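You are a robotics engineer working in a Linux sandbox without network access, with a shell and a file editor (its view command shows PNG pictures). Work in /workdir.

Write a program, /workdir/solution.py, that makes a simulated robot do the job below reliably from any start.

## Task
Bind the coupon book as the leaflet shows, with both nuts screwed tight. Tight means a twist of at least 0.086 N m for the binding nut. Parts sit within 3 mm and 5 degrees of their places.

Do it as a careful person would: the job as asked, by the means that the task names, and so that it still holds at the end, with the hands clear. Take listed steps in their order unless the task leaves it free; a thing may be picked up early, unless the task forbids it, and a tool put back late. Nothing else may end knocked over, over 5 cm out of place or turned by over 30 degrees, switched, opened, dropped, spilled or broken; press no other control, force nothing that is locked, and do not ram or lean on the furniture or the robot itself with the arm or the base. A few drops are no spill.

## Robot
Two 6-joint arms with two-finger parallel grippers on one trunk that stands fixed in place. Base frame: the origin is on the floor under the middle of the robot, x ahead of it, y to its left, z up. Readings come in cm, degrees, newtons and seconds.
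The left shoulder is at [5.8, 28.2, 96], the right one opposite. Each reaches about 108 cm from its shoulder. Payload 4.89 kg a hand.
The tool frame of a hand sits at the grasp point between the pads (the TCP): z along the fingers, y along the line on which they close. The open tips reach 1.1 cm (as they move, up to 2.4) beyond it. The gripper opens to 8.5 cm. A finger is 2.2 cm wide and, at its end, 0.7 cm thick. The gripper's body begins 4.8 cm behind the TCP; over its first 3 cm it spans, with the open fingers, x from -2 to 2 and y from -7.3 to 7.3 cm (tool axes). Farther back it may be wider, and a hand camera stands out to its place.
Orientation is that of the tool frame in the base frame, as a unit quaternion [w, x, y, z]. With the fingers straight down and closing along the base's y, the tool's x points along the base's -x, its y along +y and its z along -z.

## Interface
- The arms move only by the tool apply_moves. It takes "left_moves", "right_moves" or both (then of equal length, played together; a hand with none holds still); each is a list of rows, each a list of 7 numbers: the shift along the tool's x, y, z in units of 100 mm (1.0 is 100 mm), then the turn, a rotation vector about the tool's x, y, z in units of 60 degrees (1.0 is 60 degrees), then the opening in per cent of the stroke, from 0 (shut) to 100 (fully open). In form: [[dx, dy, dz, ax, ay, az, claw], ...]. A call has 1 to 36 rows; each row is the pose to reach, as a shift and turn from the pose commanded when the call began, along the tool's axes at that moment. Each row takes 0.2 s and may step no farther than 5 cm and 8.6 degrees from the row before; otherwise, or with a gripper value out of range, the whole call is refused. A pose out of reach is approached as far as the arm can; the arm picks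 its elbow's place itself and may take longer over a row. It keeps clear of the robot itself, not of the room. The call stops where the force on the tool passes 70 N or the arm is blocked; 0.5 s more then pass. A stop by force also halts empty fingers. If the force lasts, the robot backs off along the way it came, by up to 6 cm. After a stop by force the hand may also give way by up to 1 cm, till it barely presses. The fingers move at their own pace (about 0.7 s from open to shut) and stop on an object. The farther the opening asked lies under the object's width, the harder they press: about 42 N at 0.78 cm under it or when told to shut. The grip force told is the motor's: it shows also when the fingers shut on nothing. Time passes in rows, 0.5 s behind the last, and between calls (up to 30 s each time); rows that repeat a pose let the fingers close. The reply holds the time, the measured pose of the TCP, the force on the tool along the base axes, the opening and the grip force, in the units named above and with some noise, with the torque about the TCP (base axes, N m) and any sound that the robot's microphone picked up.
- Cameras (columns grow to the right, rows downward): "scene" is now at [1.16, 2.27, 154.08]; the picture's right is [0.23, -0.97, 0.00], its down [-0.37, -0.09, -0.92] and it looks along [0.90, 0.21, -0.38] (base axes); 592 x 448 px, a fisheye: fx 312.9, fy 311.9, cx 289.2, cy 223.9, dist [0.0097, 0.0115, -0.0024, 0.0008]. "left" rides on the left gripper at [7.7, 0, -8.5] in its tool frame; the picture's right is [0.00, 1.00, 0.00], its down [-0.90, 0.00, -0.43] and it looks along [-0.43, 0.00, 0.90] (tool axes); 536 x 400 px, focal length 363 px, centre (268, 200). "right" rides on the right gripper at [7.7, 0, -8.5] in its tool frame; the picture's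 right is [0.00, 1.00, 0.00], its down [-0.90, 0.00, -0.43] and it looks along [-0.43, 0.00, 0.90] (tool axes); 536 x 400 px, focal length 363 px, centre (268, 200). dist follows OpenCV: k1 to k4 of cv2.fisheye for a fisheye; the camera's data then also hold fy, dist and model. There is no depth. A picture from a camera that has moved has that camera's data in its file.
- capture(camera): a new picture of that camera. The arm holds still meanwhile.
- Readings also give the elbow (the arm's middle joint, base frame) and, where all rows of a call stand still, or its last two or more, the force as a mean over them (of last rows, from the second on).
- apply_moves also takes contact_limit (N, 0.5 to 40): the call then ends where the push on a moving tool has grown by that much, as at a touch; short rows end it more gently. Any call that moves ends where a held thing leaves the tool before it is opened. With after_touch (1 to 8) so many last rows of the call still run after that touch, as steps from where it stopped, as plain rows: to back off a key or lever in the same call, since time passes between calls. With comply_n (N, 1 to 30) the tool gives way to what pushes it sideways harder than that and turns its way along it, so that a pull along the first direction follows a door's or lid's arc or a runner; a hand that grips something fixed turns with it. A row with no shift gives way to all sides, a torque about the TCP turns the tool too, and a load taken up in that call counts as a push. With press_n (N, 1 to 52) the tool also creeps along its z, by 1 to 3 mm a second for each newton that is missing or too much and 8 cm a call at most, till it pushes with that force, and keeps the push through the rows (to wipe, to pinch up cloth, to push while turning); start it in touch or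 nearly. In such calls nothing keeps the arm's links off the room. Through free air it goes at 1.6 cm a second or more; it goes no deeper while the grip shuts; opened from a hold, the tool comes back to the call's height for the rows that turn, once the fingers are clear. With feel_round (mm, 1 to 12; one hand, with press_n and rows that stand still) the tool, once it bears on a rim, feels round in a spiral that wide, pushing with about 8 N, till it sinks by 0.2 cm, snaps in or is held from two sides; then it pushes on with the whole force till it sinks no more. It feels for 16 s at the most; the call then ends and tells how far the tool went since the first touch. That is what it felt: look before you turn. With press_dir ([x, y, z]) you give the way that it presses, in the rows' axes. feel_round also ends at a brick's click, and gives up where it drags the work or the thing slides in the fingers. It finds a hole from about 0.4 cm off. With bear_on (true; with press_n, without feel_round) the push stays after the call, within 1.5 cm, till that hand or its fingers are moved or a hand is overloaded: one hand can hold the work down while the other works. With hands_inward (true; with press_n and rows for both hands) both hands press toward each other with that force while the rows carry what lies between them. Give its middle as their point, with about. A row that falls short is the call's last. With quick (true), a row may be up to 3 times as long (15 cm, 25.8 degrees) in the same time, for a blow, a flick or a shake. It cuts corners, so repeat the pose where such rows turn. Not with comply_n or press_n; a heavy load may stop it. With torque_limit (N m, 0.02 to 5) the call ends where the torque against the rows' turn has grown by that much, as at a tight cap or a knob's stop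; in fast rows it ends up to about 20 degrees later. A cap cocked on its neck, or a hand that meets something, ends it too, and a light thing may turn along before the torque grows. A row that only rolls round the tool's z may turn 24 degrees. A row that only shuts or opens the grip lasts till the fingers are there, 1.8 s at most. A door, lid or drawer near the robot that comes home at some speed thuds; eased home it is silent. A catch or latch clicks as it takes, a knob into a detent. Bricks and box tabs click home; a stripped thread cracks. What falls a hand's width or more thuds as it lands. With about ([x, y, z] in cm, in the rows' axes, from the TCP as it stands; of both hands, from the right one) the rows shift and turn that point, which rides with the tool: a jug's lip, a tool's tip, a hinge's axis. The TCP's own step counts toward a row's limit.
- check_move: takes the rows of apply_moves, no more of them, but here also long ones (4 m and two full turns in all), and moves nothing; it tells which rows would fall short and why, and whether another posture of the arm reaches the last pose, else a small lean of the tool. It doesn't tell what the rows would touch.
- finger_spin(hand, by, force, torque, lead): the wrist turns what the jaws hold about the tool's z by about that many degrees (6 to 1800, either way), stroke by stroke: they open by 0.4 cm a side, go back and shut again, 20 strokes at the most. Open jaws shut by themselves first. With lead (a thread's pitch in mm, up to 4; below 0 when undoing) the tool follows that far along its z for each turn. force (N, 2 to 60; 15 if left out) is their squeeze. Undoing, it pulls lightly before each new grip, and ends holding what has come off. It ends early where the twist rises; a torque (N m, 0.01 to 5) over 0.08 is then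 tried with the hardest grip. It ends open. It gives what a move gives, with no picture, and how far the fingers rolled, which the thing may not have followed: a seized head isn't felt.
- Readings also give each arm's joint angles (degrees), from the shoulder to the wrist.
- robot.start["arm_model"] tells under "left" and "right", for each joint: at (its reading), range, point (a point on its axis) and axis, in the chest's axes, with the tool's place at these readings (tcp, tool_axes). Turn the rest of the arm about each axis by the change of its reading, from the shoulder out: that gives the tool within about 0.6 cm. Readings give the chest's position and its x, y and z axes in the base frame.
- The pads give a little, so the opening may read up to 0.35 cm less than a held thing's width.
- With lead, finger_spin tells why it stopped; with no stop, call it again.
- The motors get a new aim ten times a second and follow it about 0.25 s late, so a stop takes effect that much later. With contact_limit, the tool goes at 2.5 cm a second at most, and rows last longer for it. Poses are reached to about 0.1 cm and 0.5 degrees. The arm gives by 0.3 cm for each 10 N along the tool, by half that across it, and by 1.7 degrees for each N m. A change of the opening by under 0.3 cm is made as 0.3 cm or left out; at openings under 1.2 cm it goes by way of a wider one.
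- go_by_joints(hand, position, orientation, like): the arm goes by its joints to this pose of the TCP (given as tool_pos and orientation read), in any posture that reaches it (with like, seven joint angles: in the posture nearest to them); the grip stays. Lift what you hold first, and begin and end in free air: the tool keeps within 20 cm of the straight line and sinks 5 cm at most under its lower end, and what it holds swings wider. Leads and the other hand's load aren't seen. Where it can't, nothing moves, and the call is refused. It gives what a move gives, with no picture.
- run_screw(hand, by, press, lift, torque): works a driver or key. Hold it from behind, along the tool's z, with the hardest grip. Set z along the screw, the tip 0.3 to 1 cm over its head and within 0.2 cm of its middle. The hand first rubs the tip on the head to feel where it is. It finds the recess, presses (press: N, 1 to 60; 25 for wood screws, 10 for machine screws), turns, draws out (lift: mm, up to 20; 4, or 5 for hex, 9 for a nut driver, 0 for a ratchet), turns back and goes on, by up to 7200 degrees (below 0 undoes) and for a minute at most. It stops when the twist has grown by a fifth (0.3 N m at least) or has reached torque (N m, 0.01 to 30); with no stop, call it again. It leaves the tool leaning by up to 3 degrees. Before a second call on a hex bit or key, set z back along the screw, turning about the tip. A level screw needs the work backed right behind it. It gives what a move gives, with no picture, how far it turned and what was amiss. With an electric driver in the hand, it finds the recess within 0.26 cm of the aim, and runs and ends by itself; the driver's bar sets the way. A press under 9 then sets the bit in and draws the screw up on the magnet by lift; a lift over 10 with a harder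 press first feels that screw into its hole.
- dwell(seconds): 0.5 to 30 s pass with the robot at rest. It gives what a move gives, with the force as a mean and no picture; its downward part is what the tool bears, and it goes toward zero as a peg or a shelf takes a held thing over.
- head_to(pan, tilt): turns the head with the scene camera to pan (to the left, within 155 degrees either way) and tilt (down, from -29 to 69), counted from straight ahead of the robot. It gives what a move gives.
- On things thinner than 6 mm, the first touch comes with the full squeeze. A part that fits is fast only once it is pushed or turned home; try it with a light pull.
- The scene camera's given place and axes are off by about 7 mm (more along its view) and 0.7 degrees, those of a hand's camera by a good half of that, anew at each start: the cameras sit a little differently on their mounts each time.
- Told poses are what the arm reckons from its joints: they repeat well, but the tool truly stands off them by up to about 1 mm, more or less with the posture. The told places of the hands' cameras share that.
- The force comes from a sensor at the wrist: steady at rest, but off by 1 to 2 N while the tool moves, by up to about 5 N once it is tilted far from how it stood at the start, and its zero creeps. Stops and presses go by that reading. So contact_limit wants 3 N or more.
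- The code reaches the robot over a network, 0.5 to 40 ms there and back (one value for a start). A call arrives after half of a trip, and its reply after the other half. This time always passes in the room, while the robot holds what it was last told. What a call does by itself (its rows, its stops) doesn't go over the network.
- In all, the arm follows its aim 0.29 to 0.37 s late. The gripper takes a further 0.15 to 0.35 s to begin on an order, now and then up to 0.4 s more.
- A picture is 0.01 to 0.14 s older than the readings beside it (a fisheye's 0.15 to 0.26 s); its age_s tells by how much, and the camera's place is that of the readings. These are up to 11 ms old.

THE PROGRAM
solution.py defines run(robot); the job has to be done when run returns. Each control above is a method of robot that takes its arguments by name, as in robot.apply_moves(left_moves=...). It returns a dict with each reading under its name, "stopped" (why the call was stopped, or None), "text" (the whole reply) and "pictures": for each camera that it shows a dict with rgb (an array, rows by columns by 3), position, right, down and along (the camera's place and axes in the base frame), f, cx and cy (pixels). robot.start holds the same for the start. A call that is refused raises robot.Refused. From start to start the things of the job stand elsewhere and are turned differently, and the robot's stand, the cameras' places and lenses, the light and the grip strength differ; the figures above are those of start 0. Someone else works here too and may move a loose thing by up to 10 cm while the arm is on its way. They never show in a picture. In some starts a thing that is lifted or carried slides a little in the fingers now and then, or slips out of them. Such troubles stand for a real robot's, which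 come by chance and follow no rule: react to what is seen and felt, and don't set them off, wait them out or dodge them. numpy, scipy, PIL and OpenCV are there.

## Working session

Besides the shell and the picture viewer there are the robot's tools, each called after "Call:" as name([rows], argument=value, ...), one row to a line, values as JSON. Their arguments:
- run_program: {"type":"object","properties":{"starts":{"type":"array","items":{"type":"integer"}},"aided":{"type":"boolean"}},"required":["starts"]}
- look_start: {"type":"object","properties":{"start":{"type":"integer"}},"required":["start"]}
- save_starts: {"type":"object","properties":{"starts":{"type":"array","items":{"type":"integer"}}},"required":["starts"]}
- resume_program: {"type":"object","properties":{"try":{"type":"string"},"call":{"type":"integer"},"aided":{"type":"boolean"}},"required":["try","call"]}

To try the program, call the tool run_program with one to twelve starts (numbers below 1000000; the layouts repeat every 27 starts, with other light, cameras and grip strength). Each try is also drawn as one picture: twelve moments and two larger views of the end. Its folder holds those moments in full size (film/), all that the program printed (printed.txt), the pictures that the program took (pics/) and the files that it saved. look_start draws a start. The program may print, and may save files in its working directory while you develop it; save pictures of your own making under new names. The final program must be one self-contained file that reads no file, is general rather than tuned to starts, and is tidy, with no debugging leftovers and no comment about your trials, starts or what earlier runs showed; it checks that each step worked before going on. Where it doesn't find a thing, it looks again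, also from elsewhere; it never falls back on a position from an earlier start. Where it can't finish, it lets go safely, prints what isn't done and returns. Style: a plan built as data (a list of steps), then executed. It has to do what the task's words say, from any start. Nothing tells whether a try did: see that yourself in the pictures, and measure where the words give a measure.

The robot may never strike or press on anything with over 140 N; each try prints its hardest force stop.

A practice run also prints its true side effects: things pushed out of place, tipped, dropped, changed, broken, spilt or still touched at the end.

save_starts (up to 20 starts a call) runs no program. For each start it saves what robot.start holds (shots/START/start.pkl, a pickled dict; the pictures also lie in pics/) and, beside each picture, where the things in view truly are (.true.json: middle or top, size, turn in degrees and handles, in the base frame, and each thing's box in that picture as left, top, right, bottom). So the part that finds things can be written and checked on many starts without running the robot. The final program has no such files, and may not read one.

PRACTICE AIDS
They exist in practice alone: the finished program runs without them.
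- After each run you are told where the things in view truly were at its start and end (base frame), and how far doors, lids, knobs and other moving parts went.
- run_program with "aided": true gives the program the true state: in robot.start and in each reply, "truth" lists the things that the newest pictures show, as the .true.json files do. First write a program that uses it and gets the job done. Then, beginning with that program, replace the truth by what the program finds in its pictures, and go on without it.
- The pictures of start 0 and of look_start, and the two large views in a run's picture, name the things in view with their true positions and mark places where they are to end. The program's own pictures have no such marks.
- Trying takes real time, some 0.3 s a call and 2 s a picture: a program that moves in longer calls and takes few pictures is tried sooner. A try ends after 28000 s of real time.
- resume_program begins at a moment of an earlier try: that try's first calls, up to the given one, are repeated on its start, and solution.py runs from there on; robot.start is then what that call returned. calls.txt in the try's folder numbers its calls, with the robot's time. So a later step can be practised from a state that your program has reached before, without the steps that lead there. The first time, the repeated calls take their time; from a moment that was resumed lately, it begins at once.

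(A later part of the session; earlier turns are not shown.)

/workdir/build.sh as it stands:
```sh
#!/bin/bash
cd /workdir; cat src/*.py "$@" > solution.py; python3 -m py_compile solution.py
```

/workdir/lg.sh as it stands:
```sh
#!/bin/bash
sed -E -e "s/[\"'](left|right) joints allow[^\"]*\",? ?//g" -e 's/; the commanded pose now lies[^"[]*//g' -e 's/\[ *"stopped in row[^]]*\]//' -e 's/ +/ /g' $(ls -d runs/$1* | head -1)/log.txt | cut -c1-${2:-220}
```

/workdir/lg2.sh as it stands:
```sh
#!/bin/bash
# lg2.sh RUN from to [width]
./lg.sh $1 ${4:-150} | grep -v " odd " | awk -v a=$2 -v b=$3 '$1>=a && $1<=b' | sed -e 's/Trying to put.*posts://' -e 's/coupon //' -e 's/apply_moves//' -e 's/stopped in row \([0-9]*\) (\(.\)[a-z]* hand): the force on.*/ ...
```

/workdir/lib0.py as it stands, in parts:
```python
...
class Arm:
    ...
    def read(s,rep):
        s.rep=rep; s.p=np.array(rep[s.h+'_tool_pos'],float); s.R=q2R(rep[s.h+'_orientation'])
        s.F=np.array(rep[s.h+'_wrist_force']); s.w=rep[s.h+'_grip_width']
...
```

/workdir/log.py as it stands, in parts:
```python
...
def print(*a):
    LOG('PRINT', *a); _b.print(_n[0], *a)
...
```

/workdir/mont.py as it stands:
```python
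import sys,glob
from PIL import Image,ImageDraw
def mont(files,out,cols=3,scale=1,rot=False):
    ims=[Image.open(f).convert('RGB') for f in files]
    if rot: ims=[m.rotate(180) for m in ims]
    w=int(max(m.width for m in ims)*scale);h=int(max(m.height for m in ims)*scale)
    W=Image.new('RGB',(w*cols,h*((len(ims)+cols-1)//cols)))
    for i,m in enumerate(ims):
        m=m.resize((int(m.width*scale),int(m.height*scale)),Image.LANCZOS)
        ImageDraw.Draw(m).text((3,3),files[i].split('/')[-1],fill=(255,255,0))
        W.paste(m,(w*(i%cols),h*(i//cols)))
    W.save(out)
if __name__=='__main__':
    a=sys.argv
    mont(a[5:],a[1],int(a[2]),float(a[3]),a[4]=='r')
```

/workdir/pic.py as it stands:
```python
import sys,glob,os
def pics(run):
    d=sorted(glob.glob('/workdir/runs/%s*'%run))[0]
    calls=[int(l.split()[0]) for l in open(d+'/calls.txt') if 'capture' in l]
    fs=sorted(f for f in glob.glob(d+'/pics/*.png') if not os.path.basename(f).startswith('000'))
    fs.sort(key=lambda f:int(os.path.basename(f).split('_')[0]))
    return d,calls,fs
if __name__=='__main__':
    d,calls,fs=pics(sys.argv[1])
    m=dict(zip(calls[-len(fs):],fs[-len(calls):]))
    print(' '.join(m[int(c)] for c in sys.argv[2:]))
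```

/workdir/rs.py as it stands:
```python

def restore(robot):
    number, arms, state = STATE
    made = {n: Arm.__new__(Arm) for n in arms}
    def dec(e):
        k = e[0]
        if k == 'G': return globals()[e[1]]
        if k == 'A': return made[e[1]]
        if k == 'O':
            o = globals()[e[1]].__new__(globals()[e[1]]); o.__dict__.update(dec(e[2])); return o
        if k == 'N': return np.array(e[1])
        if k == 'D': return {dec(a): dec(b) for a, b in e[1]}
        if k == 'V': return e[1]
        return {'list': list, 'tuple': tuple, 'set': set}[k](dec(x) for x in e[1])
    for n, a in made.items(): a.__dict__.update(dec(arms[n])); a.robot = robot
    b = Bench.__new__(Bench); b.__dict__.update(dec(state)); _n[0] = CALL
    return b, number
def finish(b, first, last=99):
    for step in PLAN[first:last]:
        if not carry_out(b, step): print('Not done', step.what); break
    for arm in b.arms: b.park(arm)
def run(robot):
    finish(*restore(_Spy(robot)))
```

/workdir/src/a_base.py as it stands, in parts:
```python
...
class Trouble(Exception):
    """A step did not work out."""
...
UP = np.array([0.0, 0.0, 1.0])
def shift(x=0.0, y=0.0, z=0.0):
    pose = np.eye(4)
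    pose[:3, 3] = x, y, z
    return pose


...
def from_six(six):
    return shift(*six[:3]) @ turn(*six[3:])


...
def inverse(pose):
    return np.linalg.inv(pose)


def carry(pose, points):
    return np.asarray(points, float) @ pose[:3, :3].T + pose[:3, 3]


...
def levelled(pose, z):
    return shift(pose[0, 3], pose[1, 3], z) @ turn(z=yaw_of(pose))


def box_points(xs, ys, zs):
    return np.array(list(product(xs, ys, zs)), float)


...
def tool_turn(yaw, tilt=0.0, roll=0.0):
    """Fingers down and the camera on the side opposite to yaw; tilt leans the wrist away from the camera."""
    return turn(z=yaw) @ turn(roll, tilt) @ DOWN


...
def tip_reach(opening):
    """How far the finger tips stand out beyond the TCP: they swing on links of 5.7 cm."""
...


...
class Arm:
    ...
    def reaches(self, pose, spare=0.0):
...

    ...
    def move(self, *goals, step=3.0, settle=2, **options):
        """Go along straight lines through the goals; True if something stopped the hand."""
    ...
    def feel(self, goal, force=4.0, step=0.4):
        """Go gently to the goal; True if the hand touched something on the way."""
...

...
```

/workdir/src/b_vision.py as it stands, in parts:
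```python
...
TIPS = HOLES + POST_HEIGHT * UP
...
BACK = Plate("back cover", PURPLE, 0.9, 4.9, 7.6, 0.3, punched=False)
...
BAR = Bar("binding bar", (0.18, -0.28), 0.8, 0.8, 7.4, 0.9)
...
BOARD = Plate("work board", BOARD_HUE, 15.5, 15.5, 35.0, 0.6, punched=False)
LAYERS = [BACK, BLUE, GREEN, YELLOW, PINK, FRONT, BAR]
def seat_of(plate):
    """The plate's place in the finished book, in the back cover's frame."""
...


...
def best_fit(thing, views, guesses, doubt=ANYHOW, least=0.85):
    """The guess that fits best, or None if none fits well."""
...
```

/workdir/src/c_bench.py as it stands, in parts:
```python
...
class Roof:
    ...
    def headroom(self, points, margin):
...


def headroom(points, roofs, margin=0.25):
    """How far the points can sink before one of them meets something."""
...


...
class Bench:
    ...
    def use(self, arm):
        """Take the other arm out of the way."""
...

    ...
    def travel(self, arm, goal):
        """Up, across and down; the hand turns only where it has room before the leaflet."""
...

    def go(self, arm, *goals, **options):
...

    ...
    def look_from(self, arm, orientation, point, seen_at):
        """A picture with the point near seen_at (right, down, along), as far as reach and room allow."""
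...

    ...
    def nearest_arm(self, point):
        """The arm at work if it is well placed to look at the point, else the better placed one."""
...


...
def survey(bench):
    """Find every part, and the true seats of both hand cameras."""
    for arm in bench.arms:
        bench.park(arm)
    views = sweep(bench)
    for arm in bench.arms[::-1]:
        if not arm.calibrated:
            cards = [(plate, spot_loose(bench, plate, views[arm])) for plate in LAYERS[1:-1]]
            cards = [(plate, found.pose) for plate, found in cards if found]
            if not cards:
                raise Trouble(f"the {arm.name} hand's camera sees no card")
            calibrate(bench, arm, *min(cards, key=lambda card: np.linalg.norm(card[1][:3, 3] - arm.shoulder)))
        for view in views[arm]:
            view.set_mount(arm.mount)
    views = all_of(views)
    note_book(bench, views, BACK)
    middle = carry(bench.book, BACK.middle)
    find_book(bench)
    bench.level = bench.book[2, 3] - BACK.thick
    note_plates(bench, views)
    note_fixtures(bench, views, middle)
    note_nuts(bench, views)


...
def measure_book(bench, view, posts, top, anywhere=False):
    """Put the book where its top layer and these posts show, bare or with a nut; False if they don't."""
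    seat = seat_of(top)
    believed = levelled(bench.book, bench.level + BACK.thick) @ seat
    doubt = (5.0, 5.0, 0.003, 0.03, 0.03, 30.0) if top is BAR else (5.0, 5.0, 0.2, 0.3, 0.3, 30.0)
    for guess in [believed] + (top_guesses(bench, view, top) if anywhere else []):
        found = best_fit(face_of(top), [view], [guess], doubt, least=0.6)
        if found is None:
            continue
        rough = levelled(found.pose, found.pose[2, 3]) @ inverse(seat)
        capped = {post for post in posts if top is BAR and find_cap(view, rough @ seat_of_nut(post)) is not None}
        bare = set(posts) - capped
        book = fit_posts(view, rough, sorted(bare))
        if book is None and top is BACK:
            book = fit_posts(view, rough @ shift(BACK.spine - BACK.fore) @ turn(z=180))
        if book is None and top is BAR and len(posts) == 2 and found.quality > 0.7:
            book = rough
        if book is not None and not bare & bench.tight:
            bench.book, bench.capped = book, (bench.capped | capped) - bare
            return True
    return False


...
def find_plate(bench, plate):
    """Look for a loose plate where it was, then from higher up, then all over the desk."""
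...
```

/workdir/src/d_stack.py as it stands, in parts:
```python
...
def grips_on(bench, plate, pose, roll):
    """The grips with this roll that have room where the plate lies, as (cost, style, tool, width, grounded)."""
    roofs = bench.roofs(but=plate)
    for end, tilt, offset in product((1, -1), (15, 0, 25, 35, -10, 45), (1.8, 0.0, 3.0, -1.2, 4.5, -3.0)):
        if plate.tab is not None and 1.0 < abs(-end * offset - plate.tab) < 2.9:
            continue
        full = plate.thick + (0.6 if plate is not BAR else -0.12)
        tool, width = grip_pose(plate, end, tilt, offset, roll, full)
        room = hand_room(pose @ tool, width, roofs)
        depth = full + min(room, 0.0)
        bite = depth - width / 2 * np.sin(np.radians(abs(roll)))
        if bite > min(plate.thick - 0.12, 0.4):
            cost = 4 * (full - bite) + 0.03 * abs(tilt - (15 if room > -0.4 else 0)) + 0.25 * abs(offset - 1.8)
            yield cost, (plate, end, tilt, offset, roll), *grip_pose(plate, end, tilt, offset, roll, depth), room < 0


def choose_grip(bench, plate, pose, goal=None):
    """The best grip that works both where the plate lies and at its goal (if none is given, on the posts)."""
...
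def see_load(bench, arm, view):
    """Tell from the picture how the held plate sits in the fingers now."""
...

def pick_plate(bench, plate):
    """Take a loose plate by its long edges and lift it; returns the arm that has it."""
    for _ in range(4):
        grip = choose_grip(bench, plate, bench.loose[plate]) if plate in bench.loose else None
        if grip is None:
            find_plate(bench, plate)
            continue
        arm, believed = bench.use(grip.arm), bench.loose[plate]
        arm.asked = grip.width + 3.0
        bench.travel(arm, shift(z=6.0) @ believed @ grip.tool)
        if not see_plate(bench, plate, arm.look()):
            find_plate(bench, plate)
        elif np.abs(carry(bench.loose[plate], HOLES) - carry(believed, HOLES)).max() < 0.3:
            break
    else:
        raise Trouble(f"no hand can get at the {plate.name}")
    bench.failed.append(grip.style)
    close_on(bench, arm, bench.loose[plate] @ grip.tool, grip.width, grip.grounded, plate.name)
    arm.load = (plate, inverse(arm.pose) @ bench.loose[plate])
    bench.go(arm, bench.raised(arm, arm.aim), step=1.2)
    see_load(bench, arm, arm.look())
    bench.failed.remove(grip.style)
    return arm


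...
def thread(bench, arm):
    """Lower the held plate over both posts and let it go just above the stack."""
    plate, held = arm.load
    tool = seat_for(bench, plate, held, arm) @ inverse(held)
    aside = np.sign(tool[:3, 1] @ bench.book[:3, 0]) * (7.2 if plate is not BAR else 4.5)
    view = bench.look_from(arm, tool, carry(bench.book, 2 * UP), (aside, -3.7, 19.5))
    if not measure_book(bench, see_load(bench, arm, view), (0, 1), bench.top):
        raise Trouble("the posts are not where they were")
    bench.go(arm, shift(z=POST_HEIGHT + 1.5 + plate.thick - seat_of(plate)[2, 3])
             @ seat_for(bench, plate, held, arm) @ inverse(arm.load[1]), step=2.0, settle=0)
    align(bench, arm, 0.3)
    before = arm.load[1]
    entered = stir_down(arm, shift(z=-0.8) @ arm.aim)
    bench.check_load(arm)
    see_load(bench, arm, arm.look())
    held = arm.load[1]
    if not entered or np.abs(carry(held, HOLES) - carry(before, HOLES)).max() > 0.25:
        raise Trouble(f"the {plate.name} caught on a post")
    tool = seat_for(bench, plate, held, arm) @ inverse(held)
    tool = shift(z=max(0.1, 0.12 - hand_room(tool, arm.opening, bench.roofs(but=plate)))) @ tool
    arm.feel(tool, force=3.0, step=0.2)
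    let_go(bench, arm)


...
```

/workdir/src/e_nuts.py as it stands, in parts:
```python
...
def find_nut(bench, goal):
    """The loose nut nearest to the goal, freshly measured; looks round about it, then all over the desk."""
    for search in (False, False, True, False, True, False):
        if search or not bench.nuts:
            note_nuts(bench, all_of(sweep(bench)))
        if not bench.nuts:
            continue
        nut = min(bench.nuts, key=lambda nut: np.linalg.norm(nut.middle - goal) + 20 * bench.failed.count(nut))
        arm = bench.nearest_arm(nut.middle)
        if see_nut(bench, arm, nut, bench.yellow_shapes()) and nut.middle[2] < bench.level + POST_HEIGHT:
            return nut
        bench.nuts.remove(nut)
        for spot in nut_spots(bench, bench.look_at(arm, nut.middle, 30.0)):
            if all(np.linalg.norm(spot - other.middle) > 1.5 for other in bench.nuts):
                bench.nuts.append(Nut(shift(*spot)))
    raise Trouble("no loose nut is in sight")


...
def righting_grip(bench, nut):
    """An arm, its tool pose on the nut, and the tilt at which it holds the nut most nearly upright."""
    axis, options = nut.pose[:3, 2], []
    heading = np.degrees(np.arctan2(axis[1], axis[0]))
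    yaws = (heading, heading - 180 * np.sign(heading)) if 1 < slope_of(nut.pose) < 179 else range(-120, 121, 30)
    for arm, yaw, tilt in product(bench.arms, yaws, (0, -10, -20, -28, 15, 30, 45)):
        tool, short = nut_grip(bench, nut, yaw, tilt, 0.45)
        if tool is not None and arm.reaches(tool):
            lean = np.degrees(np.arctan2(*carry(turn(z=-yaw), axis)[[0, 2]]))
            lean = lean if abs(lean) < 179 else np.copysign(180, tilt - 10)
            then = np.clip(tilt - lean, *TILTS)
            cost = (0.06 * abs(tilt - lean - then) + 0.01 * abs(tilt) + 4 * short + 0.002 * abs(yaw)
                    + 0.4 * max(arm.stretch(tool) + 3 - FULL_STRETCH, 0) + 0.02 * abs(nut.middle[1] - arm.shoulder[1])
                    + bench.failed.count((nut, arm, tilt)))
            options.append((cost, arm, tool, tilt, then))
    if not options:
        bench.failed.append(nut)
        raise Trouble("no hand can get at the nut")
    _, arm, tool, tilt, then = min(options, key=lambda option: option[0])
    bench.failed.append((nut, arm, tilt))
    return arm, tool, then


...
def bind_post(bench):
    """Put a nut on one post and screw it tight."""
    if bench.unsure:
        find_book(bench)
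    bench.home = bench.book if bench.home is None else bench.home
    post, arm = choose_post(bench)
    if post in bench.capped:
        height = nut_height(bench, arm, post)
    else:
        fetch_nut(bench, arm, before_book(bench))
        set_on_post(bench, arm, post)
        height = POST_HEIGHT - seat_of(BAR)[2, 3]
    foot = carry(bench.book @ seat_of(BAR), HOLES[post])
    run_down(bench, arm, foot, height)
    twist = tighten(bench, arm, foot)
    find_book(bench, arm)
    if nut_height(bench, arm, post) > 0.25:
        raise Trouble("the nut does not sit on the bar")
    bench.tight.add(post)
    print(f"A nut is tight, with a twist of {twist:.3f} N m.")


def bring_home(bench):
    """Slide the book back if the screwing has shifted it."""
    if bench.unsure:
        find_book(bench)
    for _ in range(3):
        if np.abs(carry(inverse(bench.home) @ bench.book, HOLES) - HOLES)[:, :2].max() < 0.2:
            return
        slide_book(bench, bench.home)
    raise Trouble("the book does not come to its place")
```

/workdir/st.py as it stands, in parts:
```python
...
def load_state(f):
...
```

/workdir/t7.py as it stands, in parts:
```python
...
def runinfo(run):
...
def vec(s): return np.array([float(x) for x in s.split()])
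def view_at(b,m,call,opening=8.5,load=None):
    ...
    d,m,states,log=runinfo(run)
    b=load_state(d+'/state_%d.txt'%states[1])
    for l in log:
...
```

View /workdir/v/a.png

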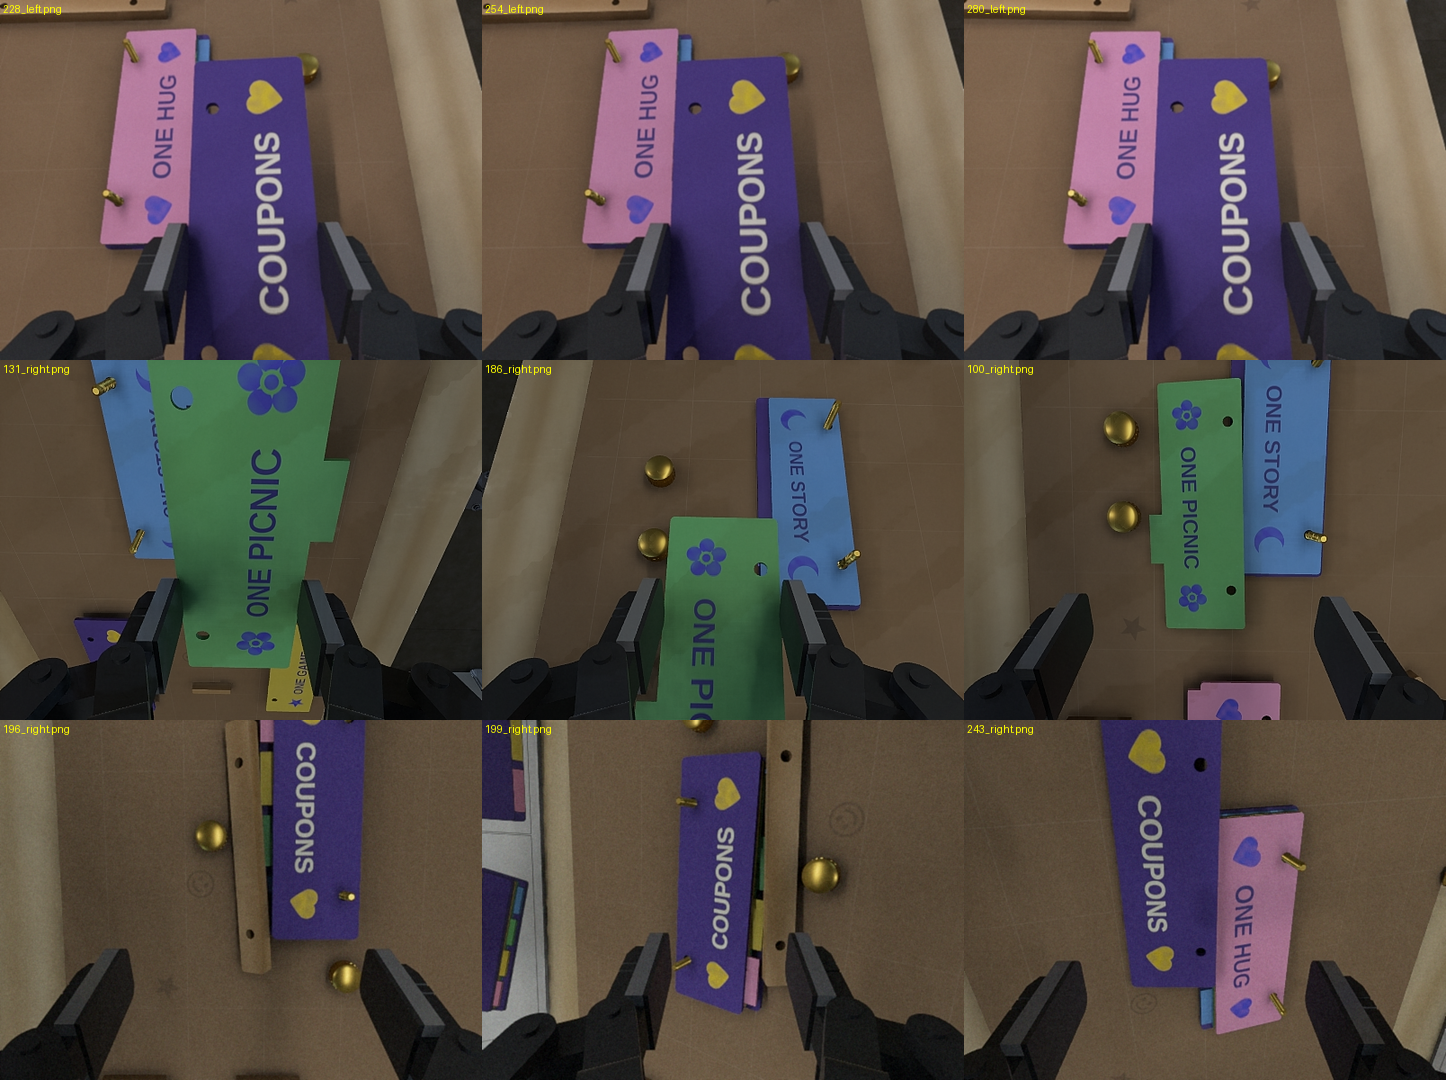

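```bash
cd /workdir; python3 - <<'EOF'
import re,glob
for d in sorted(glob.glob('runs/030_*')):
    L=[l for l in open(d+'/log.txt') if ' odd ' not in l]
    g=None;sp=None
    for l in L:
        m=re.match(r'\d+ choose_grip (.*) \(\'(\w+)\', (\(.*\)), (\w+)\)',l)
        if m: g=m.groups()
        m=re.match(r'\d+ see_plate (.*) True \[(.*)\]',l)
        if m: sp=[float(x) for x in m[2].split()]
        r=None
        if ' close_on ' in l: r='OK '+l.split('close_on')[1].strip()
        if 'fingers missed' in l: r='MISS'
        if 'slipped' in l and g and g[3]=='True' and 'DROP' not in prev: r='  SLIP'
        if r and g and g[3]=='True': print(d[9:],l.split()[0],g[0][:6],g[2],sp[2:5],r)
        prev=l
EOF
./lg2.sh 030_start12 45 262 130 | grep -v "is_seated.*False\|choose_grip.*None" | awk 'NR<=75'
```

```text
start0 66 blue c (-1, 0, 4.5, 0) [74.77, -0.24, -0.09] MISS
start0 80 blue c (-1, 15, 3.0, 0) [74.74, -0.12, 0.54] OK [0.12 0.02 0.15] 4.89 19.6 [3.  0.3 3.2]
start0 211 front  (1, 0, 1.8, 0) [75.96, -0.21, -15.62] MISS
start0 223 front  (1, 0, 3.0, 0) [75.96, 0.0, -15.45] MISS
start0 235 front  (1, -10, 1.8, 0) [75.96, -0.06, -15.8] MISS
start0 250 front  (-1, 0, 1.8, 0) [75.9, -0.07, -14.62] MISS
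start0 263 front  (1, 15, 1.8, 0) [75.94, 0.06, -15.34] MISS
start0 277 front  (1, 0, 0.0, 0) [75.94, 0.3, -15.58] MISS
start0 289 front  (1, -10, 3.0, 0) [75.94, 0.44, -15.24] MISS
start1 86 green  (-1, 0, 1.8, 0) [75.28, -0.5, -5.97] MISS
start1 102 green  (-1, -10, 1.8, 0) [75.25, -0.43, -6.38] OK [-0.04  0.    0.02] 4.88 24.1 [-1.6  0.5  4.5]
start1 153 green  (1, 45, -3.0, 0) [75.35, -0.71, -5.85] OK [ 0.05 -0.04 -0.08] 4.88 24.6 [-0.4 -1.2  0.6]
start1 175 green  (1, 45, -3.0, 0) [75.37, -0.67, -6.11] OK [ 0.03 -0.01 -0.07] 4.88 24.1 [-0.2 -0.8 -0.1]
start1 198 green  (-1, 35, 3.0, 0) [75.28, 0.19, -5.12] OK [-0.05  0.1  -0.12] 4.88 25.7 [-4.5  2.8  9.4]
start1 307 bindin (-1, 15, 1.8, 0) [75.5, 0.02, 0.53] OK [ 0.02 -0.   -0.16] 1.58 28.5 [-1.3 -0.5  3.6]
start12 132 blue c (1, 0, 1.8, 0) [75.07, 0.32, 0.03] MISS
start12 192 blue c (1, -10, 1.8, 0) [75.07, 0.19, -0.06] OK [ 0.05  0.   -0.05] 4.88 22.4 [-0.4 -0.7  6.2]
start12 193 blue c (1, -10, 1.8, 0) [75.07, 0.19, -0.06]   SLIP
start12 214 blue c (-1, 0, 1.8, 0) [75.06, -0.19, 0.64] MISS
start12 273 blue c (1, 15, 1.8, 0) [75.07, 0.36, -0.25] OK [ 0.07 -0.01 -0.08] 4.88 24.1 [-0.8  0.4  6.1]
start12 383 front  (-1, 0, 1.8, 0) [76.01, 0.91, -14.16] OK [-0.06  0.01  0.11] 5.08 25.6 [-1.   0.  -0.3]
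start15 101 yellow (1, 0, 1.8, 0) [74.7, 0.33, -0.03] MISS
start15 113 yellow (1, -10, 1.8, 0) [74.74, 0.31, -0.12] OK [ 0.05  0.04 -0.01] 4.87 15.8 [-0.3  0.1  7.9]
start2 67 blue c (1, 0, 1.8, 0) [75.13, 0.37, 0.01] MISS
start2 79 blue c (1, -10, 1.8, 0) [75.29, 0.23, -5.51] OK [-0.06  0.04  0.  ] 4.87 17.1 [-3.4 -2.2  4.3]
start3 64 blue c (-1, 0, 1.8, 0) [75.13, -0.03, -3.72] MISS
start3 77 blue c (1, 0, 1.8, 0) [75.07, 0.05, -3.55] MISS
start3 92 blue c (-1, 0, 3.0, 0) [75.14, -0.06, -3.76] MISS
start3 106 blue c (-1, 15, 1.8, 0) [75.12, -0.13, -3.74] OK [-0.   -0.    0.07] 4.88 17.4 [-3.9  0.   5.1]
start4 106 green  (1, 0, 1.8, 0) [75.33, -0.45, -6.01] MISS
start4 118 green  (1, -10, 1.8, 0) [75.37, -0.14, -6.1] OK [0.03 0.06 0.08] 5.65 16.8 [-1.5  0.2  3.1]
start4 123 green  (1, -10, 1.8, 0) [75.37, -0.14, -6.1]   SLIP
start4 137 green  (1, -10, 1.8, 0) [75.32, -0.1, -5.57] MISS
start4 150 green  (-1, 0, 1.8, 0) [75.26, -0.64, -5.14] MISS
start4 163 green  (1, 15, 1.8, 0) [75.29, 0.07, -5.29] OK [-0.03 -0.01  0.14] 5.65 20.2 [-1.4  0.1  4.7]
start4 205 yellow (-1, 0, 1.8, 0) [74.95, -0.02, 15.33] MISS
start4 218 yellow (1, 0, 1.8, 0) [75.08, 0.36, 15.78] MISS
start4 230 yellow (1, -10, 1.8, 0) [75.09, 0.11, 15.82] OK [0.05 0.01 0.12] 4.81 19.6 [ 0.4 -0.6  3.5]
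start4 231 yellow (1, -10, 1.8, 0) [75.09, 0.11, 15.82]   SLIP
start4 246 yellow (-1, 15, 1.8, 0) [74.95, 0.08, 17.68] MISS
start4 261 yellow (1, 25, 1.8, 0) [75.36, -2.5, 8.85] OK [0.14 0.02 0.14] 4.87 20.6 [1.8 0.6 4.7]
start5 62 blue c (-1, 15, 4.5, 0) [75.0, 0.02, -2.78] OK [-0.03 -0.03 -0.07] 4.88 24.8 [-2.3 -0.2  5.9]
start5 102 green  (1, 35, -1.2, 0) [75.41, -4.84, -0.36] OK [ 0.01 -0.05 -0.34] 4.88 26.8 [-0.6 -2.8  3.4]
start5 144 yellow (-1, 15, 1.8, 0) [75.41, -0.77, -7.45] OK [-0.02  0.02  0.12] 5.66 24.2 [-3.3  0.8  4.2]
start7 136 yellow (1, 0, 1.8, 0) [75.4, -0.5, -7.44] OK [ 0.    0.02 -0.02] 4.88 16.1 [-1.6  0.7  4.7]
start7 175 pink c (1, 35, 4.5, 0) [74.76, -0.28, -0.06] OK [ 0.08 -0.02 -0.04] 4.88 18.0 [-1.8 -0.3  5.8]
start9 67 blue c (1, 0, 1.8, 0) [75.09, 0.34, -3.59] MISS
start9 79 blue c (1, -10, 1.8, 0) [75.09, 0.2, -3.34] OK [-0.05  0.05 -0.05] 4.87 17.9 [-3.3  0.9  6.5]
46 close_on [ 0.08 -0.03 0.03] 4.88 26.3 [-1.8 -0.5 0.5]
48 see_load [1.81 1.61 2.14] [83.25 1.82 79.81 -0.14 0.16 0.37] 4.88 25.7 [-1.2 0.1 0.1]
51 DROP blue 1 1 14 [82.91 -0.37 80.37 -0.14 0.16 0.37]
51 PRINT  the blue slipped out of the fingers.
58 measure_book True [ 85.59 -19.69 74.86 0. -0. 0.07] set()
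58 choose_grip blue ('right', (-1, 0, 1.8, 0), True)
61 see_plate blue True [82.96 -0.43 75.67 -0.23 0.32 0.15]
61 choose_grip blue ('right', (1, 15, 1.8, 0), False)
64 see_plate blue True [82.95 -0.46 75.65 0.41 -0.14 0.13]
67 close_on [-0.01 -0.03 0.01] 4.88 22.1 [-1.4 0. 0.8]
69 see_load [1.76 1.64 2.15] [82.91 -0.46 79.77 0.27 1.86 0.11] 4.88 22.3 [-1.4 0. 0. ]
71 see_load [1.8 1.66 2.13] [ 79.74 -22.65 85.08 0.3 -0.53 0.02] 4.88 23.0 [-1.5 0.3 -0.2]
71 measure_book True [ 85.62 -19.66 74.85 0. 0. -0. ] set()
72 reply  148.5 stopped in row 5 (right hand): the held thing left the tool
72 PRINT  the blue slipped out of the fingers.
79 measure_book False [ 85.62 -19.66 74.85 0. 0. -0. ] set()
103 measure_book True [ 84.56 -19.78 74.93 0. 0. 0.1 ] set()
105 measure_book False [ 84.56 -19.78 74.93 0. 0. 0.1 ] set()
123 measure_book False [ 84.59 -19.78 74.83 0. 0. 0.16] set()
127 see_plate blue True [ 84.56 -19.82 75.02 -0.12 0.38 0.14]
127 choose_grip blue ('right', (1, 0, 1.8, 0), True)
129 see_plate blue True [ 84.55 -19.83 75.07 0.32 0.03 0.14]
132 reply  228.1 stopped in row 4 (right hand): the held thing left the tool
132 PRINT  the fingers missed the blue coupon.
139 measure_book False [ 85.62 -19.66 74.85 0. 0. -0. ] set()
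163 measure_book True [ 85.18 -19.76 74.9 0. 0. -0.22] set()
165 measure_book False [ 85.18 -19.76 74.9 0. 0. -0.22] set()
183 measure_book False [ 85.23 -19.72 74.83 0. 0. -0.06] set()
185 choose_grip blue ('right', (1, -10, 1.8, 0), True)
187 see_plate blue True [ 85.17 -19.77 75.06 0.2 -0.43 -0.07]
187 choose_grip blue ('right', (1, -10, 1.8, 0), True)
189 see_plate blue True [ 85.19 -19.77 75.07 0.19 -0.06 -0.09]
192 close_on [ 0.05 0. -0.05] 4.88 22.4 [-0.4 -0.7 6.2]
193 reply  309.1 stopped in row 6 (right hand): the held thing left the tool
193 PRINT  the blue slipped out of the fingers.
200 measure_book False [ 85.62 -19.66 74.85 0. 0. -0. ] set()
206 measure_book True [ 86.3 -19.63 74.86 0. -0. -0.21] set()
208 see_plate blue True [ 85.2 -19.9 75.06 0.03 -0.03 0.02]
208 choose_grip blue ('right', (-1, 0, 1.8, 0), True)
211 see_plate blue True [ 85.17 -19.9 75.06 -0.19 0.64 0.1 ]
214 PRINT  the fingers missed the blue coupon.
222 measure_book False [ 86.3 -19.63 74.86 0. -0. -0.21] set()
246 measure_book True [ 85.08 -19.86 74.86 0. 0. 0.28] set()
248 measure_book False [ 85.08 -19.86 74.86 0. 0. 0.28] set()
```

```bash
cd /workdir; python3 mont.py v/a.png 3 0.75 n $(python3 pic.py 030_start12 71 77 79 103 129 208) ; sed -n 68,80p runs/030_start12/calls.txt; grep -h "left the tool" runs/02[0-9]*/log.txt | grep -v odd | cut -c1-100; for f in runs/02[0-9]*/log.txt; do grep -H -B2 "left the tool" $f | cut -c1-110; done | head -50
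```

```text
68 142.9 s apply_moves
69 142.9 s capture
70 146.4 s apply_moves
71 146.4 s capture
72 148.5 s apply_moves
73 150.1 s apply_moves
74 151.4 s apply_moves
75 153.1 s apply_moves
76 154.5 s apply_moves
77 154.5 s capture
78 156.1 s apply_moves
79 156.1 s capture
80 158.2 s apply_moves
39   reply apply_moves 768.7 stopped in row 4 (right hand): the held thing left the tool; the comman
98   reply apply_moves 172.8 stopped in row 4 (left hand): the held thing left the tool; the command
333   reply apply_moves 546.7 stopped in row 15 (left hand): the held thing left the tool; the comma
288   reply apply_moves 516.2 stopped in row 5 (right hand): the held thing left the tool; the comma
163   reply apply_moves 260.8 stopped in row 8 (right hand): the held thing left the tool; the comma
71   reply apply_moves 136.1 stopped in row 6 (right hand): the held thing left the tool; the comman
157   reply apply_moves 268.6 stopped in row 7 (right hand): the held thing left the tool; the comma
runs/020_start3/log.txt-32 PRINT tip over top -0.12365894474591244
runs/020_start3/log.txt-33 press [81.27  0.09 80.31] [114.91   0.36  -0.5 ] open 1.4 17.3 F [-9.7 -5.2 35.1] M
runs/020_start3/log.txt:39   reply apply_moves 768.7 stopped in row 4 (right hand): the held thing left the to
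runs/022_start61/log.txt-95 close_on [-0.01  0.02  0.03] 5.68 25.0 [ 0.3  0.  -0.4]
runs/022_start61/log.txt-97 see_load [ 1.8  -2.05  1.94] [69.53 16.64 79.88  1.04 -0.68 -0.  ] 5.68 24.5 [ 0.3
runs/022_start61/log.txt:98   reply apply_moves 172.8 stopped in row 4 (left hand): the held thing left the to
runs/025_start88/log.txt-329 measure_book True [80.71 -4.79 75.09  0.   -0.   -0.06] set()
runs/025_start88/log.txt-331 PRINT Trying to screw the first nut tight: the nut did not come down on the post.
runs/025_start88/log.txt:333   reply apply_moves 546.7 stopped in row 15 (left hand): the held thing left the 
runs/029_start116/log.txt-282 find_cap [-0.02 -0.    0.  ]
runs/029_start116/log.txt-285 close_on [-0.02 -0.02 -0.05] 1.8 16.8 [ 0.1 -0.8 -0.6]
runs/029_start116/log.txt:288   reply apply_moves 516.2 stopped in row 5 (right hand): the held thing left the
runs/029_start119/log.txt-160 close_on [-0.03 -0.03 -0.06] 1.61 18.9 [-0.1  0.8  0.1]
runs/029_start119/log.txt-162 see_load [ 1.86 -0.05  1.76] [ 88.79 -32.18  80.09   0.42   1.44 -63.54] 1.61 19
runs/029_start119/log.txt:163   reply apply_moves 260.8 stopped in row 8 (right hand): the held thing left the
runs/029_start122/log.txt-67 see_plate green coupon True [ 69.43 -21.35  75.63   0.46  -0.31  -0.48]
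runs/029_start122/log.txt-70 close_on [0.03 0.03 0.04] 5.67 27.2 [0.  0.9 2.5]
runs/029_start122/log.txt:71   reply apply_moves 136.1 stopped in row 6 (right hand): the held thing left the 
runs/029_start125/log.txt-154 close_on [-0.07 -0.    0.01] 1.59 20.0 [-2.   0.4 -0.7]
runs/029_start125/log.txt-156 see_load [1.38 0.02 2.3 ] [ 86.1  -41.04  80.16   0.38   0.47   3.99] 1.59 19.9 
runs/029_start125/log.txt:157   reply apply_moves 268.6 stopped in row 7 (right hand): the held thing left the
```

View /workdir/v/a.png

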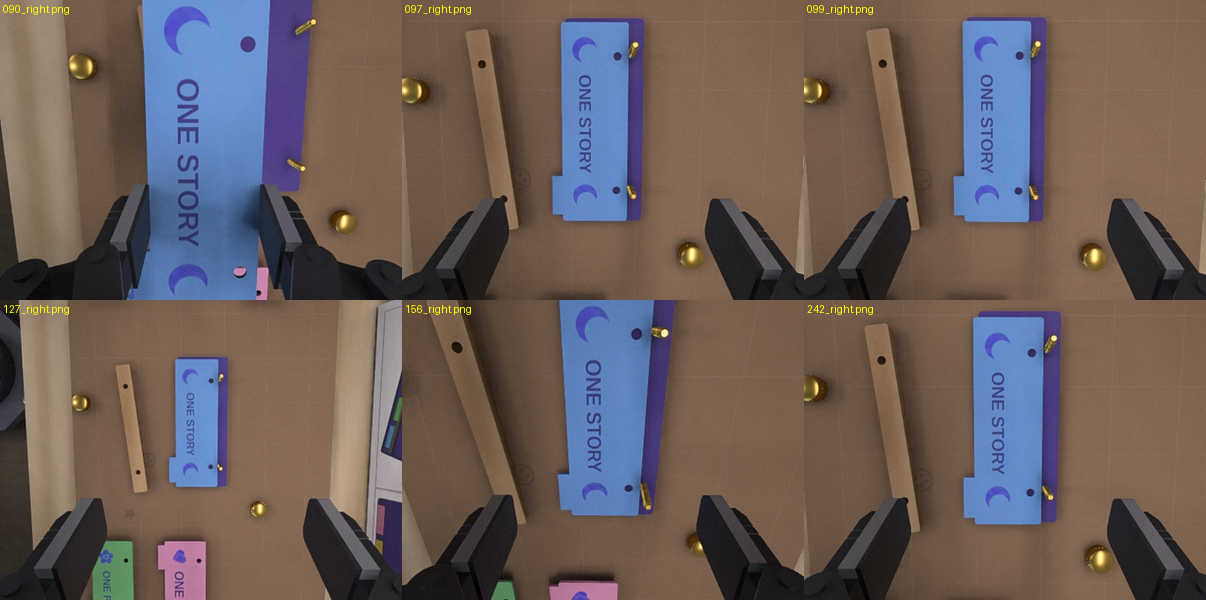

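```bash
cd /workdir; ./build.sh; cat st.py | head -40; cat > t11.py <<'EOF'
from t7 import *
for run in sys.argv[1:]:
    d,m,states,log=runinfo(run); out=[]
    log=[l for l in log if ' odd ' not in l]
    prevbook=None
    for i,l in enumerate(log):
        r=re.match(r'(\d+) (measure_book|is_seated .*) (True|False) \[(.*?)\]',l)
        if not r: continue
        call=int(r[1]); s=re.match(r'%d see_load \[(.*?)\] \[(.*?)\] ([\d.]+)'%call,log[i-1])
        if s and r[2]=='measure_book':
            b=load_state(d+'/state_%d.txt'%max(x for x in states if x<call))
            plate=LAYERS[LAYERS.index(b.top)+1]
            v,arm=view_at(b,m,call,float(s[3]))
            v,arm=view_at(b,m,call,float(s[3]),(plate,inverse(v.tool)@from_six(vec(s[2]))))
            seat=seat_of(b.top); believed=levelled(prevbook if prevbook is not None else b.book,b.level+BACK.thick)@seat
            f=best_fit(b.top,[v],[believed],(5,5,.2,.3,.3,30),least=0.3)
            got=from_six(vec(r[4]))
            if f is None: out.append('%s none'%r[3][0])
            else:
                rough=levelled(f.pose,f.pose[2,3])@inverse(seat)
                e=(carry(rough,TIPS)-carry(got,TIPS)); e2=(carry(believed@inverse(seat),TIPS)-carry(got,TIPS))
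                out.append('%s q%.2f n%d %.2f/%.2f'%(r[3][0],f.quality,f.matched,np.linalg.norm(e[:,:2],axis=1).max(),np.linalg.norm(e2[:,:2],axis=1).max()))
        prevbook=from_six(vec(r[4]))
    print(run[4:],' | '.join(out))
EOF
ls -d runs/029* runs/030* | sed 's#runs/##' | xargs -P 8 -n 3 python3 t11.py
```

```text
from dev import *
inf=float('inf'); _n=[0]
def load_state(f):
    g=globals(); g['STATE']=eval(open(f).read()); g['CALL']=0
    exec(open('/workdir/rs.py').read(),g)
    b,_=restore(None); return b
start132 T q0.80 n32 0.08/0.10 | T q0.95 n57 0.07/0.04 | T q0.89 n50 0.06/0.09 | T q0.95 n58 0.08/0.08 | T q0.91 n51 0.05/0.04 | T q0.95 n55 0.08/0.03
start133 T q0.75 n30 0.03/0.06 | T q0.96 n54 0.09/0.06 | T q0.87 n46 0.07/0.07 | T q0.91 n51 0.08/0.04 | T q0.94 n51 0.07/0.07 | T q0.98 n53 0.07/0.05
start134 T q0.93 n51 0.02/0.02 | T q0.96 n54 0.09/0.08 | T q0.93 n66 0.06/0.03 | T q0.96 n54 0.07/0.07 | T q0.96 n68 0.06/0.04 | T q0.87 n47 0.08/0.07
start108 T q0.82 n33 0.01/0.03 | T q0.95 n53 0.04/0.13 | T q0.96 n55 0.04/0.05 | T q0.91 n52 0.04/0.10 | T q0.91 n52 0.03/0.09 | T q0.96 n52 0.06/0.04
start115 T q0.85 n34 0.05/0.03 | T q0.97 n60 0.06/0.06 | T q0.91 n52 0.05/0.05 | T q0.97 n59 0.05/0.06 | T q0.93 n53 0.03/0.05 | T q0.95 n57 0.04/0.07
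start116 T q0.80 n32 0.03/0.10 | T q0.93 n51 0.08/0.18 | T q0.87 n48 0.03/0.13 | T q0.95 n53 0.09/0.16 | T q0.93 n50 0.03/0.13 | T q0.96 n52 0.07/0.18
start125 T q0.85 n34 0.03/0.12 | T q0.96 n54 0.07/0.12 | T q0.88 n50 0.05/0.09 | T q0.93 n53 0.05/0.10 | T q0.95 n54 0.04/0.14 | T q0.96 n53 0.05/0.02
start127 T q0.85 n34 0.04/0.09 | T q0.95 n56 0.07/0.12 | T q0.88 n50 0.03/0.08 | T q0.81 n48 0.05/0.12 | T q0.93 n54 0.04/0.07 | T q0.98 n55 0.05/0.11
start130 T q0.78 n31 0.02/0.03 | T q0.96 n53 0.06/0.07 | T q0.87 n48 0.02/0.07 | T q0.91 n50 0.04/0.03 | T q0.93 n51 0.06/0.04 | T q0.88 n46 0.06/0.05
start26 T q0.90 n45 0.05/0.07 | T q0.96 n52 0.08/0.03 | T q0.91 n61 0.02/0.08 | T q0.88 n58 0.03/0.04 | T q0.96 n53 0.08/0.06
start3 T q0.75 n30 0.02/0.02 | T q0.92 n58 0.09/0.02 | T q0.91 n49 0.07/0.13 | T q0.97 n56 0.06/0.12 | T q0.91 n49 0.07/0.15 | T q0.93 n52 0.08/0.03
start4 T q0.82 n33 0.02/0.03 | T q0.91 n49 0.07/0.02 | T q0.91 n52 0.10/0.04 | T q0.91 n63 0.08/0.04 | T q0.93 n53 0.06/0.03 | T q0.89 n50 0.06/0.14 | T q0.91 n49 0.03/0.02
start119 T q0.85 n34 0.03/0.04 | T q0.95 n52 0.05/0.17 | T q0.93 n54 0.07/0.13 | T q0.93 n53 0.05/0.15 | T q0.88 n52 0.04/0.20 | T q0.89 n49 0.01/0.03
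start121 T q0.80 n32 0.04/0.08 | T q0.95 n56 0.05/0.10 | T q0.91 n50 0.08/0.06 | T q0.93 n55 0.05/0.09 | T q0.91 n51 0.04/0.07 | T q1.00 n57 0.06/0.08
start122 T q0.82 n33 0.06/0.04 | T q0.92 n60 0.08/0.06 | T q0.93 n52 0.07/0.14 | T q0.93 n53 0.10/0.07 | T q0.93 n54 0.06/0.07 | T q0.81 n44 0.06/0.18
start0 T q0.82 n33 0.04/0.04 | T q0.95 n58 0.04/0.03 | T q0.91 n50 0.03/0.09 | T q0.93 n56 0.03/0.13
start1 T q0.85 n34 0.02/0.05 | F q0.88 n52 0.09/0.00 | F q0.88 n61 0.16/0.00 | F q0.90 n65 0.19/0.00 | T q0.94 n62 0.08/0.07 | T q0.89 n57 0.06/0.21 | T q0.93 n53 0.04/0.26 | T q0.95 n54 0.04/0.03 | T q0.85 n47 0.05/0.04
start10 T q0.90 n36 0.02/0.05 | T q0.89 n51 0.08/0.03 | T q0.85 n51 0.07/0.03 | T q0.92 n55 0.08/0.03 | T q0.93 n55 0.07/0.03 | T q0.96 n55 0.05/0.03
start12 T q0.80 n32 0.03/0.05 | T none | T q0.95 n53 0.05/0.01 | T q0.95 n53 0.04/0.03 | T q0.95 n53 0.04/0.04 | T q0.95 n53 0.02/0.03 | T q1.00 n53 0.04/0.02
start15 T q0.88 n35 0.01/0.03 | T q0.95 n55 0.05/0.04 | T q0.88 n51 0.07/0.06 | T q0.90 n53 0.02/0.02 | T q0.94 n64 0.08/0.10 | T q0.98 n56 0.07/0.04
start2 T q0.85 n34 0.01/0.02 | T q0.78 n31 0.03/0.03 | T q0.95 n52 0.04/0.02 | T q0.89 n51 0.07/0.07 | T q0.89 n50 0.04/0.12 | T q0.91 n53 0.09/0.10 | T q0.98 n53 0.09/0.08 | T q0.96 n51 0.08/0.01
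start5 T q0.80 n32 0.06/0.06 | T q0.93 n66 0.07/0.04 | T q0.91 n51 0.08/0.06 | T q0.97 n66 0.08/0.05 | T q0.93 n52 0.06/0.11 | T q0.94 n60 0.05/0.03
start7 T q0.82 n33 0.02/0.02 | T q0.96 n54 0.05/0.02 | T q0.85 n47 0.06/0.16 | T q0.91 n62 0.04/0.28 | T q0.96 n55 0.07/0.10 | T q0.85 n46 0.08/0.13 | T q0.87 n46 0.07/0.02
start9 T q0.88 n35 0.08/0.14 | T q0.89 n51 0.06/0.04 | T q0.95 n56 0.02/0.02 | T q0.90 n52 0.06/0.02 | F q0.90 n61 0.20/0.00 | F q0.90 n61 0.20/0.00 | T q0.94 n68 0.05/0.19 | T q0.98 n54 0.04/0.03
```

```bash
cd /workdir; cp -r src src_v29; python3 - <<'EOF'
def sub(f,a,b):
    s=open('src/'+f).read(); assert s.count(a)==1,(f,a,s.count(a)); open('src/'+f,'w').write(s.replace(a,b))
sub('c_bench.py','''        if book is None and top is BAR and len(posts) == 2 and found.quality > 0.7:
            book = rough
''','''        unmistakable = top is BAR or (view.held is not None and guess is believed)
        if book is None and unmistakable and len(posts) == 2 and found.quality > 0.7:
            book = rough
''')
sub('c_bench.py','''    bench.level = bench.book[2, 3] - BACK.thick
''','''    bench.home, bench.level = bench.book, bench.book[2, 3] - BACK.thick
''')
sub('e_nuts.py','''    bench.home = bench.book if bench.home is None else bench.home
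''','')
sub('e_nuts.py','bench.failed.count(nut))','bench.failed.count((nut,)))')
sub('e_nuts.py','bench.failed.append(nut)','bench.failed.append((nut,))')
sub('e_nuts.py','"""Slide the book back if the screwing has shifted it."""','"""Slide the book back if the work has shifted it."""')
sub('d_stack.py','''    aside = np.sign(tool[:3, 1] @ bench.book[:3, 0]) * (7.2 if plate is not BAR else 4.5)
    view = bench.look_from(arm, tool, carry(bench.book, 2 * UP), (aside, -3.7, 19.5))
    if not measure_book(bench, see_load(bench, arm, view), (0, 1), bench.top):
        raise Trouble("the posts are not where they were")
''','''    side, aside = np.sign(tool[:3, 1] @ bench.book[:3, 0]), 7.2 if plate is not BAR else 4.5
    for seen_at in ((side * aside, -3.7, 19.5), (side * (aside + 4.0), -2.0, 24.0)):
        view = see_load(bench, arm, bench.look_from(arm, tool, carry(bench.book, 2 * UP), seen_at))
        if measure_book(bench, view, (0, 1), bench.top, anywhere=True):
            break
    else:
        raise Trouble("the posts are not where they were")
''')
sub('d_stack.py','''        if bite > min(plate.thick - 0.12, 0.4):
            cost = 4 * (full - bite) + 0.03 * abs(tilt - (15 if room > -0.4 else 0)) + 0.25 * abs(offset - 1.8)
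''','''        shallow = room < -0.3 and plate is not BAR
        if bite > min(plate.thick - 0.12, 0.4) and (tilt >= 15 or not shallow):
            cost = 4 * (full - bite) + 0.03 * abs(tilt - (25 if shallow else 15)) + 0.25 * abs(offset - 1.8)
''')
sub('d_stack.py','''    """The grips with this roll that have room where the plate lies, as (cost, style, tool, width, grounded)."""
''','''    """The grips with this roll that have room where the plate lies, as (cost, style, tool, width, grounded).

    Only the corner of a tilted finger gets low enough to catch a card that lies flat on something.
    """
''')
sub('d_stack.py','''def pick_plate(bench, plate):
    """Take a loose plate by its long edges and lift it; returns the arm that has it."""
    for _ in range(4):
        grip = choose_grip(bench, plate, bench.loose[plate]) if plate in bench.loose else None
        if grip is None:
            find_plate(bench, plate)
            continue
''','''def way_clear(bench, plate):
    """The shortest good shift that takes a loose plate to a patch of the board with room for the fingers."""
    pose, roofs = bench.loose[plate], bench.roofs(but=plate)
    rim = carry(pose, plate.points - plate.thick * UP)
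    along = np.linspace(-plate.half, plate.half, 16)
    bed, wide_bed = (carry(levelled(pose, bench.level + 0.1),
                           box_points(np.linspace(-plate.fore - room, plate.spine + room, 9), along, (0,)))
                     for room in (0.2, 1.8))

    def cost(way):
        path = np.vstack([rim + way * share for share in np.linspace(0.1, 1, 10)])
        off_board = (np.abs(carry(inverse(bench.board), bed + way)[:, :2]) > (BOARD.spine, BOARD.half)).any()
        return (np.linalg.norm(way) + 20 * (off_board or headroom(bed + way, roofs) < 0)
                + 6 * (headroom(wide_bed + way, roofs) < 0) + 8 * (headroom(path, roofs, 0.0) < -0.3)
                + 99 * (headroom(path, bench.fixtures, 0.0) < -0.3))

    steps = np.arange(-10.5, 11, 1.5)
    return min(box_points(steps, steps, (0,)), key=cost)


def drag_clear(bench, plate):
    """Draw a plate that is hard to take where it lies to a better place, with the finger tips on its face."""
    way, face = way_clear(bench, plate), carry(bench.loose[plate], plate.middle * [1, 1, 0])
    arm = bench.nearest_arm(face)
    tools = [shift(*face) @ tool_turn(90 * arm.side, tilt) @ shift(1.1 * (tilt > 0), 0, -tip_reach(0.0))
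             for tilt in (0, 20, 40)]
    tool = next((tool for tool in tools if arm.reaches(tool) and arm.reaches(shift(*way) @ tool)), None)
    if tool is None or not way.any():
        return
    bench.use(arm).asked = 0.0
    bench.travel(arm, shift(z=1.5) @ tool)
    arm.feel(shift(z=-0.8) @ tool, force=3.0, step=0.2)
    arm.move(shift(*way) @ arm.aim, step=0.3, press_n=5.0, press_dir=(-UP @ tool[:3, :3]).tolist())
    bench.go(arm, shift(z=3.0) @ arm.pose, step=1.0)
    bench.loose[plate] = shift(*way) @ bench.loose[plate]
    bench.failed = [failure for failure in bench.failed if failure[0] is not plate]
    find_plate(bench, plate)


def pick_plate(bench, plate):
    """Take a loose plate by its long edges and lift it; returns the arm that has it."""
    for _ in range(5):
        grip = choose_grip(bench, plate, bench.loose[plate]) if plate in bench.loose else None
        if grip is None or sum(failure[0] is plate for failure in bench.failed) >= 2:
            find_plate(bench, plate)
            grip = choose_grip(bench, plate, bench.loose[plate])
            ...
''')
EOF
grep -n "def pick_plate" -A32 src/d_stack.py
```

```text
143:def pick_plate(bench, plate):
144-    """Take a loose plate by its long edges and lift it; returns the arm that has it."""
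145-    for _ in range(5):
146-        grip = choose_grip(bench, plate, bench.loose[plate]) if plate in bench.loose else None
147-        if grip is None or sum(failure[0] is plate for failure in bench.failed) >= 2:
148-            find_plate(bench, plate)
149-            grip = choose_grip(bench, plate, bench.loose[plate])
150-            ...
151-        arm, believed = bench.use(grip.arm), bench.loose[plate]
152-        arm.asked = grip.width + 3.0
153-        bench.travel(arm, shift(z=6.0) @ believed @ grip.tool)
154-        if not see_plate(bench, plate, arm.look()):
155-            find_plate(bench, plate)
156-        elif np.abs(carry(bench.loose[plate], HOLES) - carry(believed, HOLES)).max() < 0.3:
157-            break
158-    else:
159-        raise Trouble(f"no hand can get at the {plate.name}")
160-    bench.failed.append(grip.style)
161-    close_on(bench, arm, bench.loose[plate] @ grip.tool, grip.width, grip.grounded, plate.name)
162-    arm.load = (plate, inverse(arm.pose) @ bench.loose[plate])
163-    bench.go(arm, bench.raised(arm, arm.aim), step=1.2)
164-    see_load(bench, arm, arm.look())
165-    bench.failed.remove(grip.style)
166-    return arm
167-
168-
169-def let_go(bench, arm):
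170-    arm.load = None
171-    arm.set_fingers(arm.opening + 2 * GAP)
172-    bench.go(arm, shift(z=1.0) @ arm.aim, step=0.5, settle=0)
173-    bench.go(arm, bench.raised(arm, shift(z=4.0) @ arm.aim), step=1.5)
174-
175-
```

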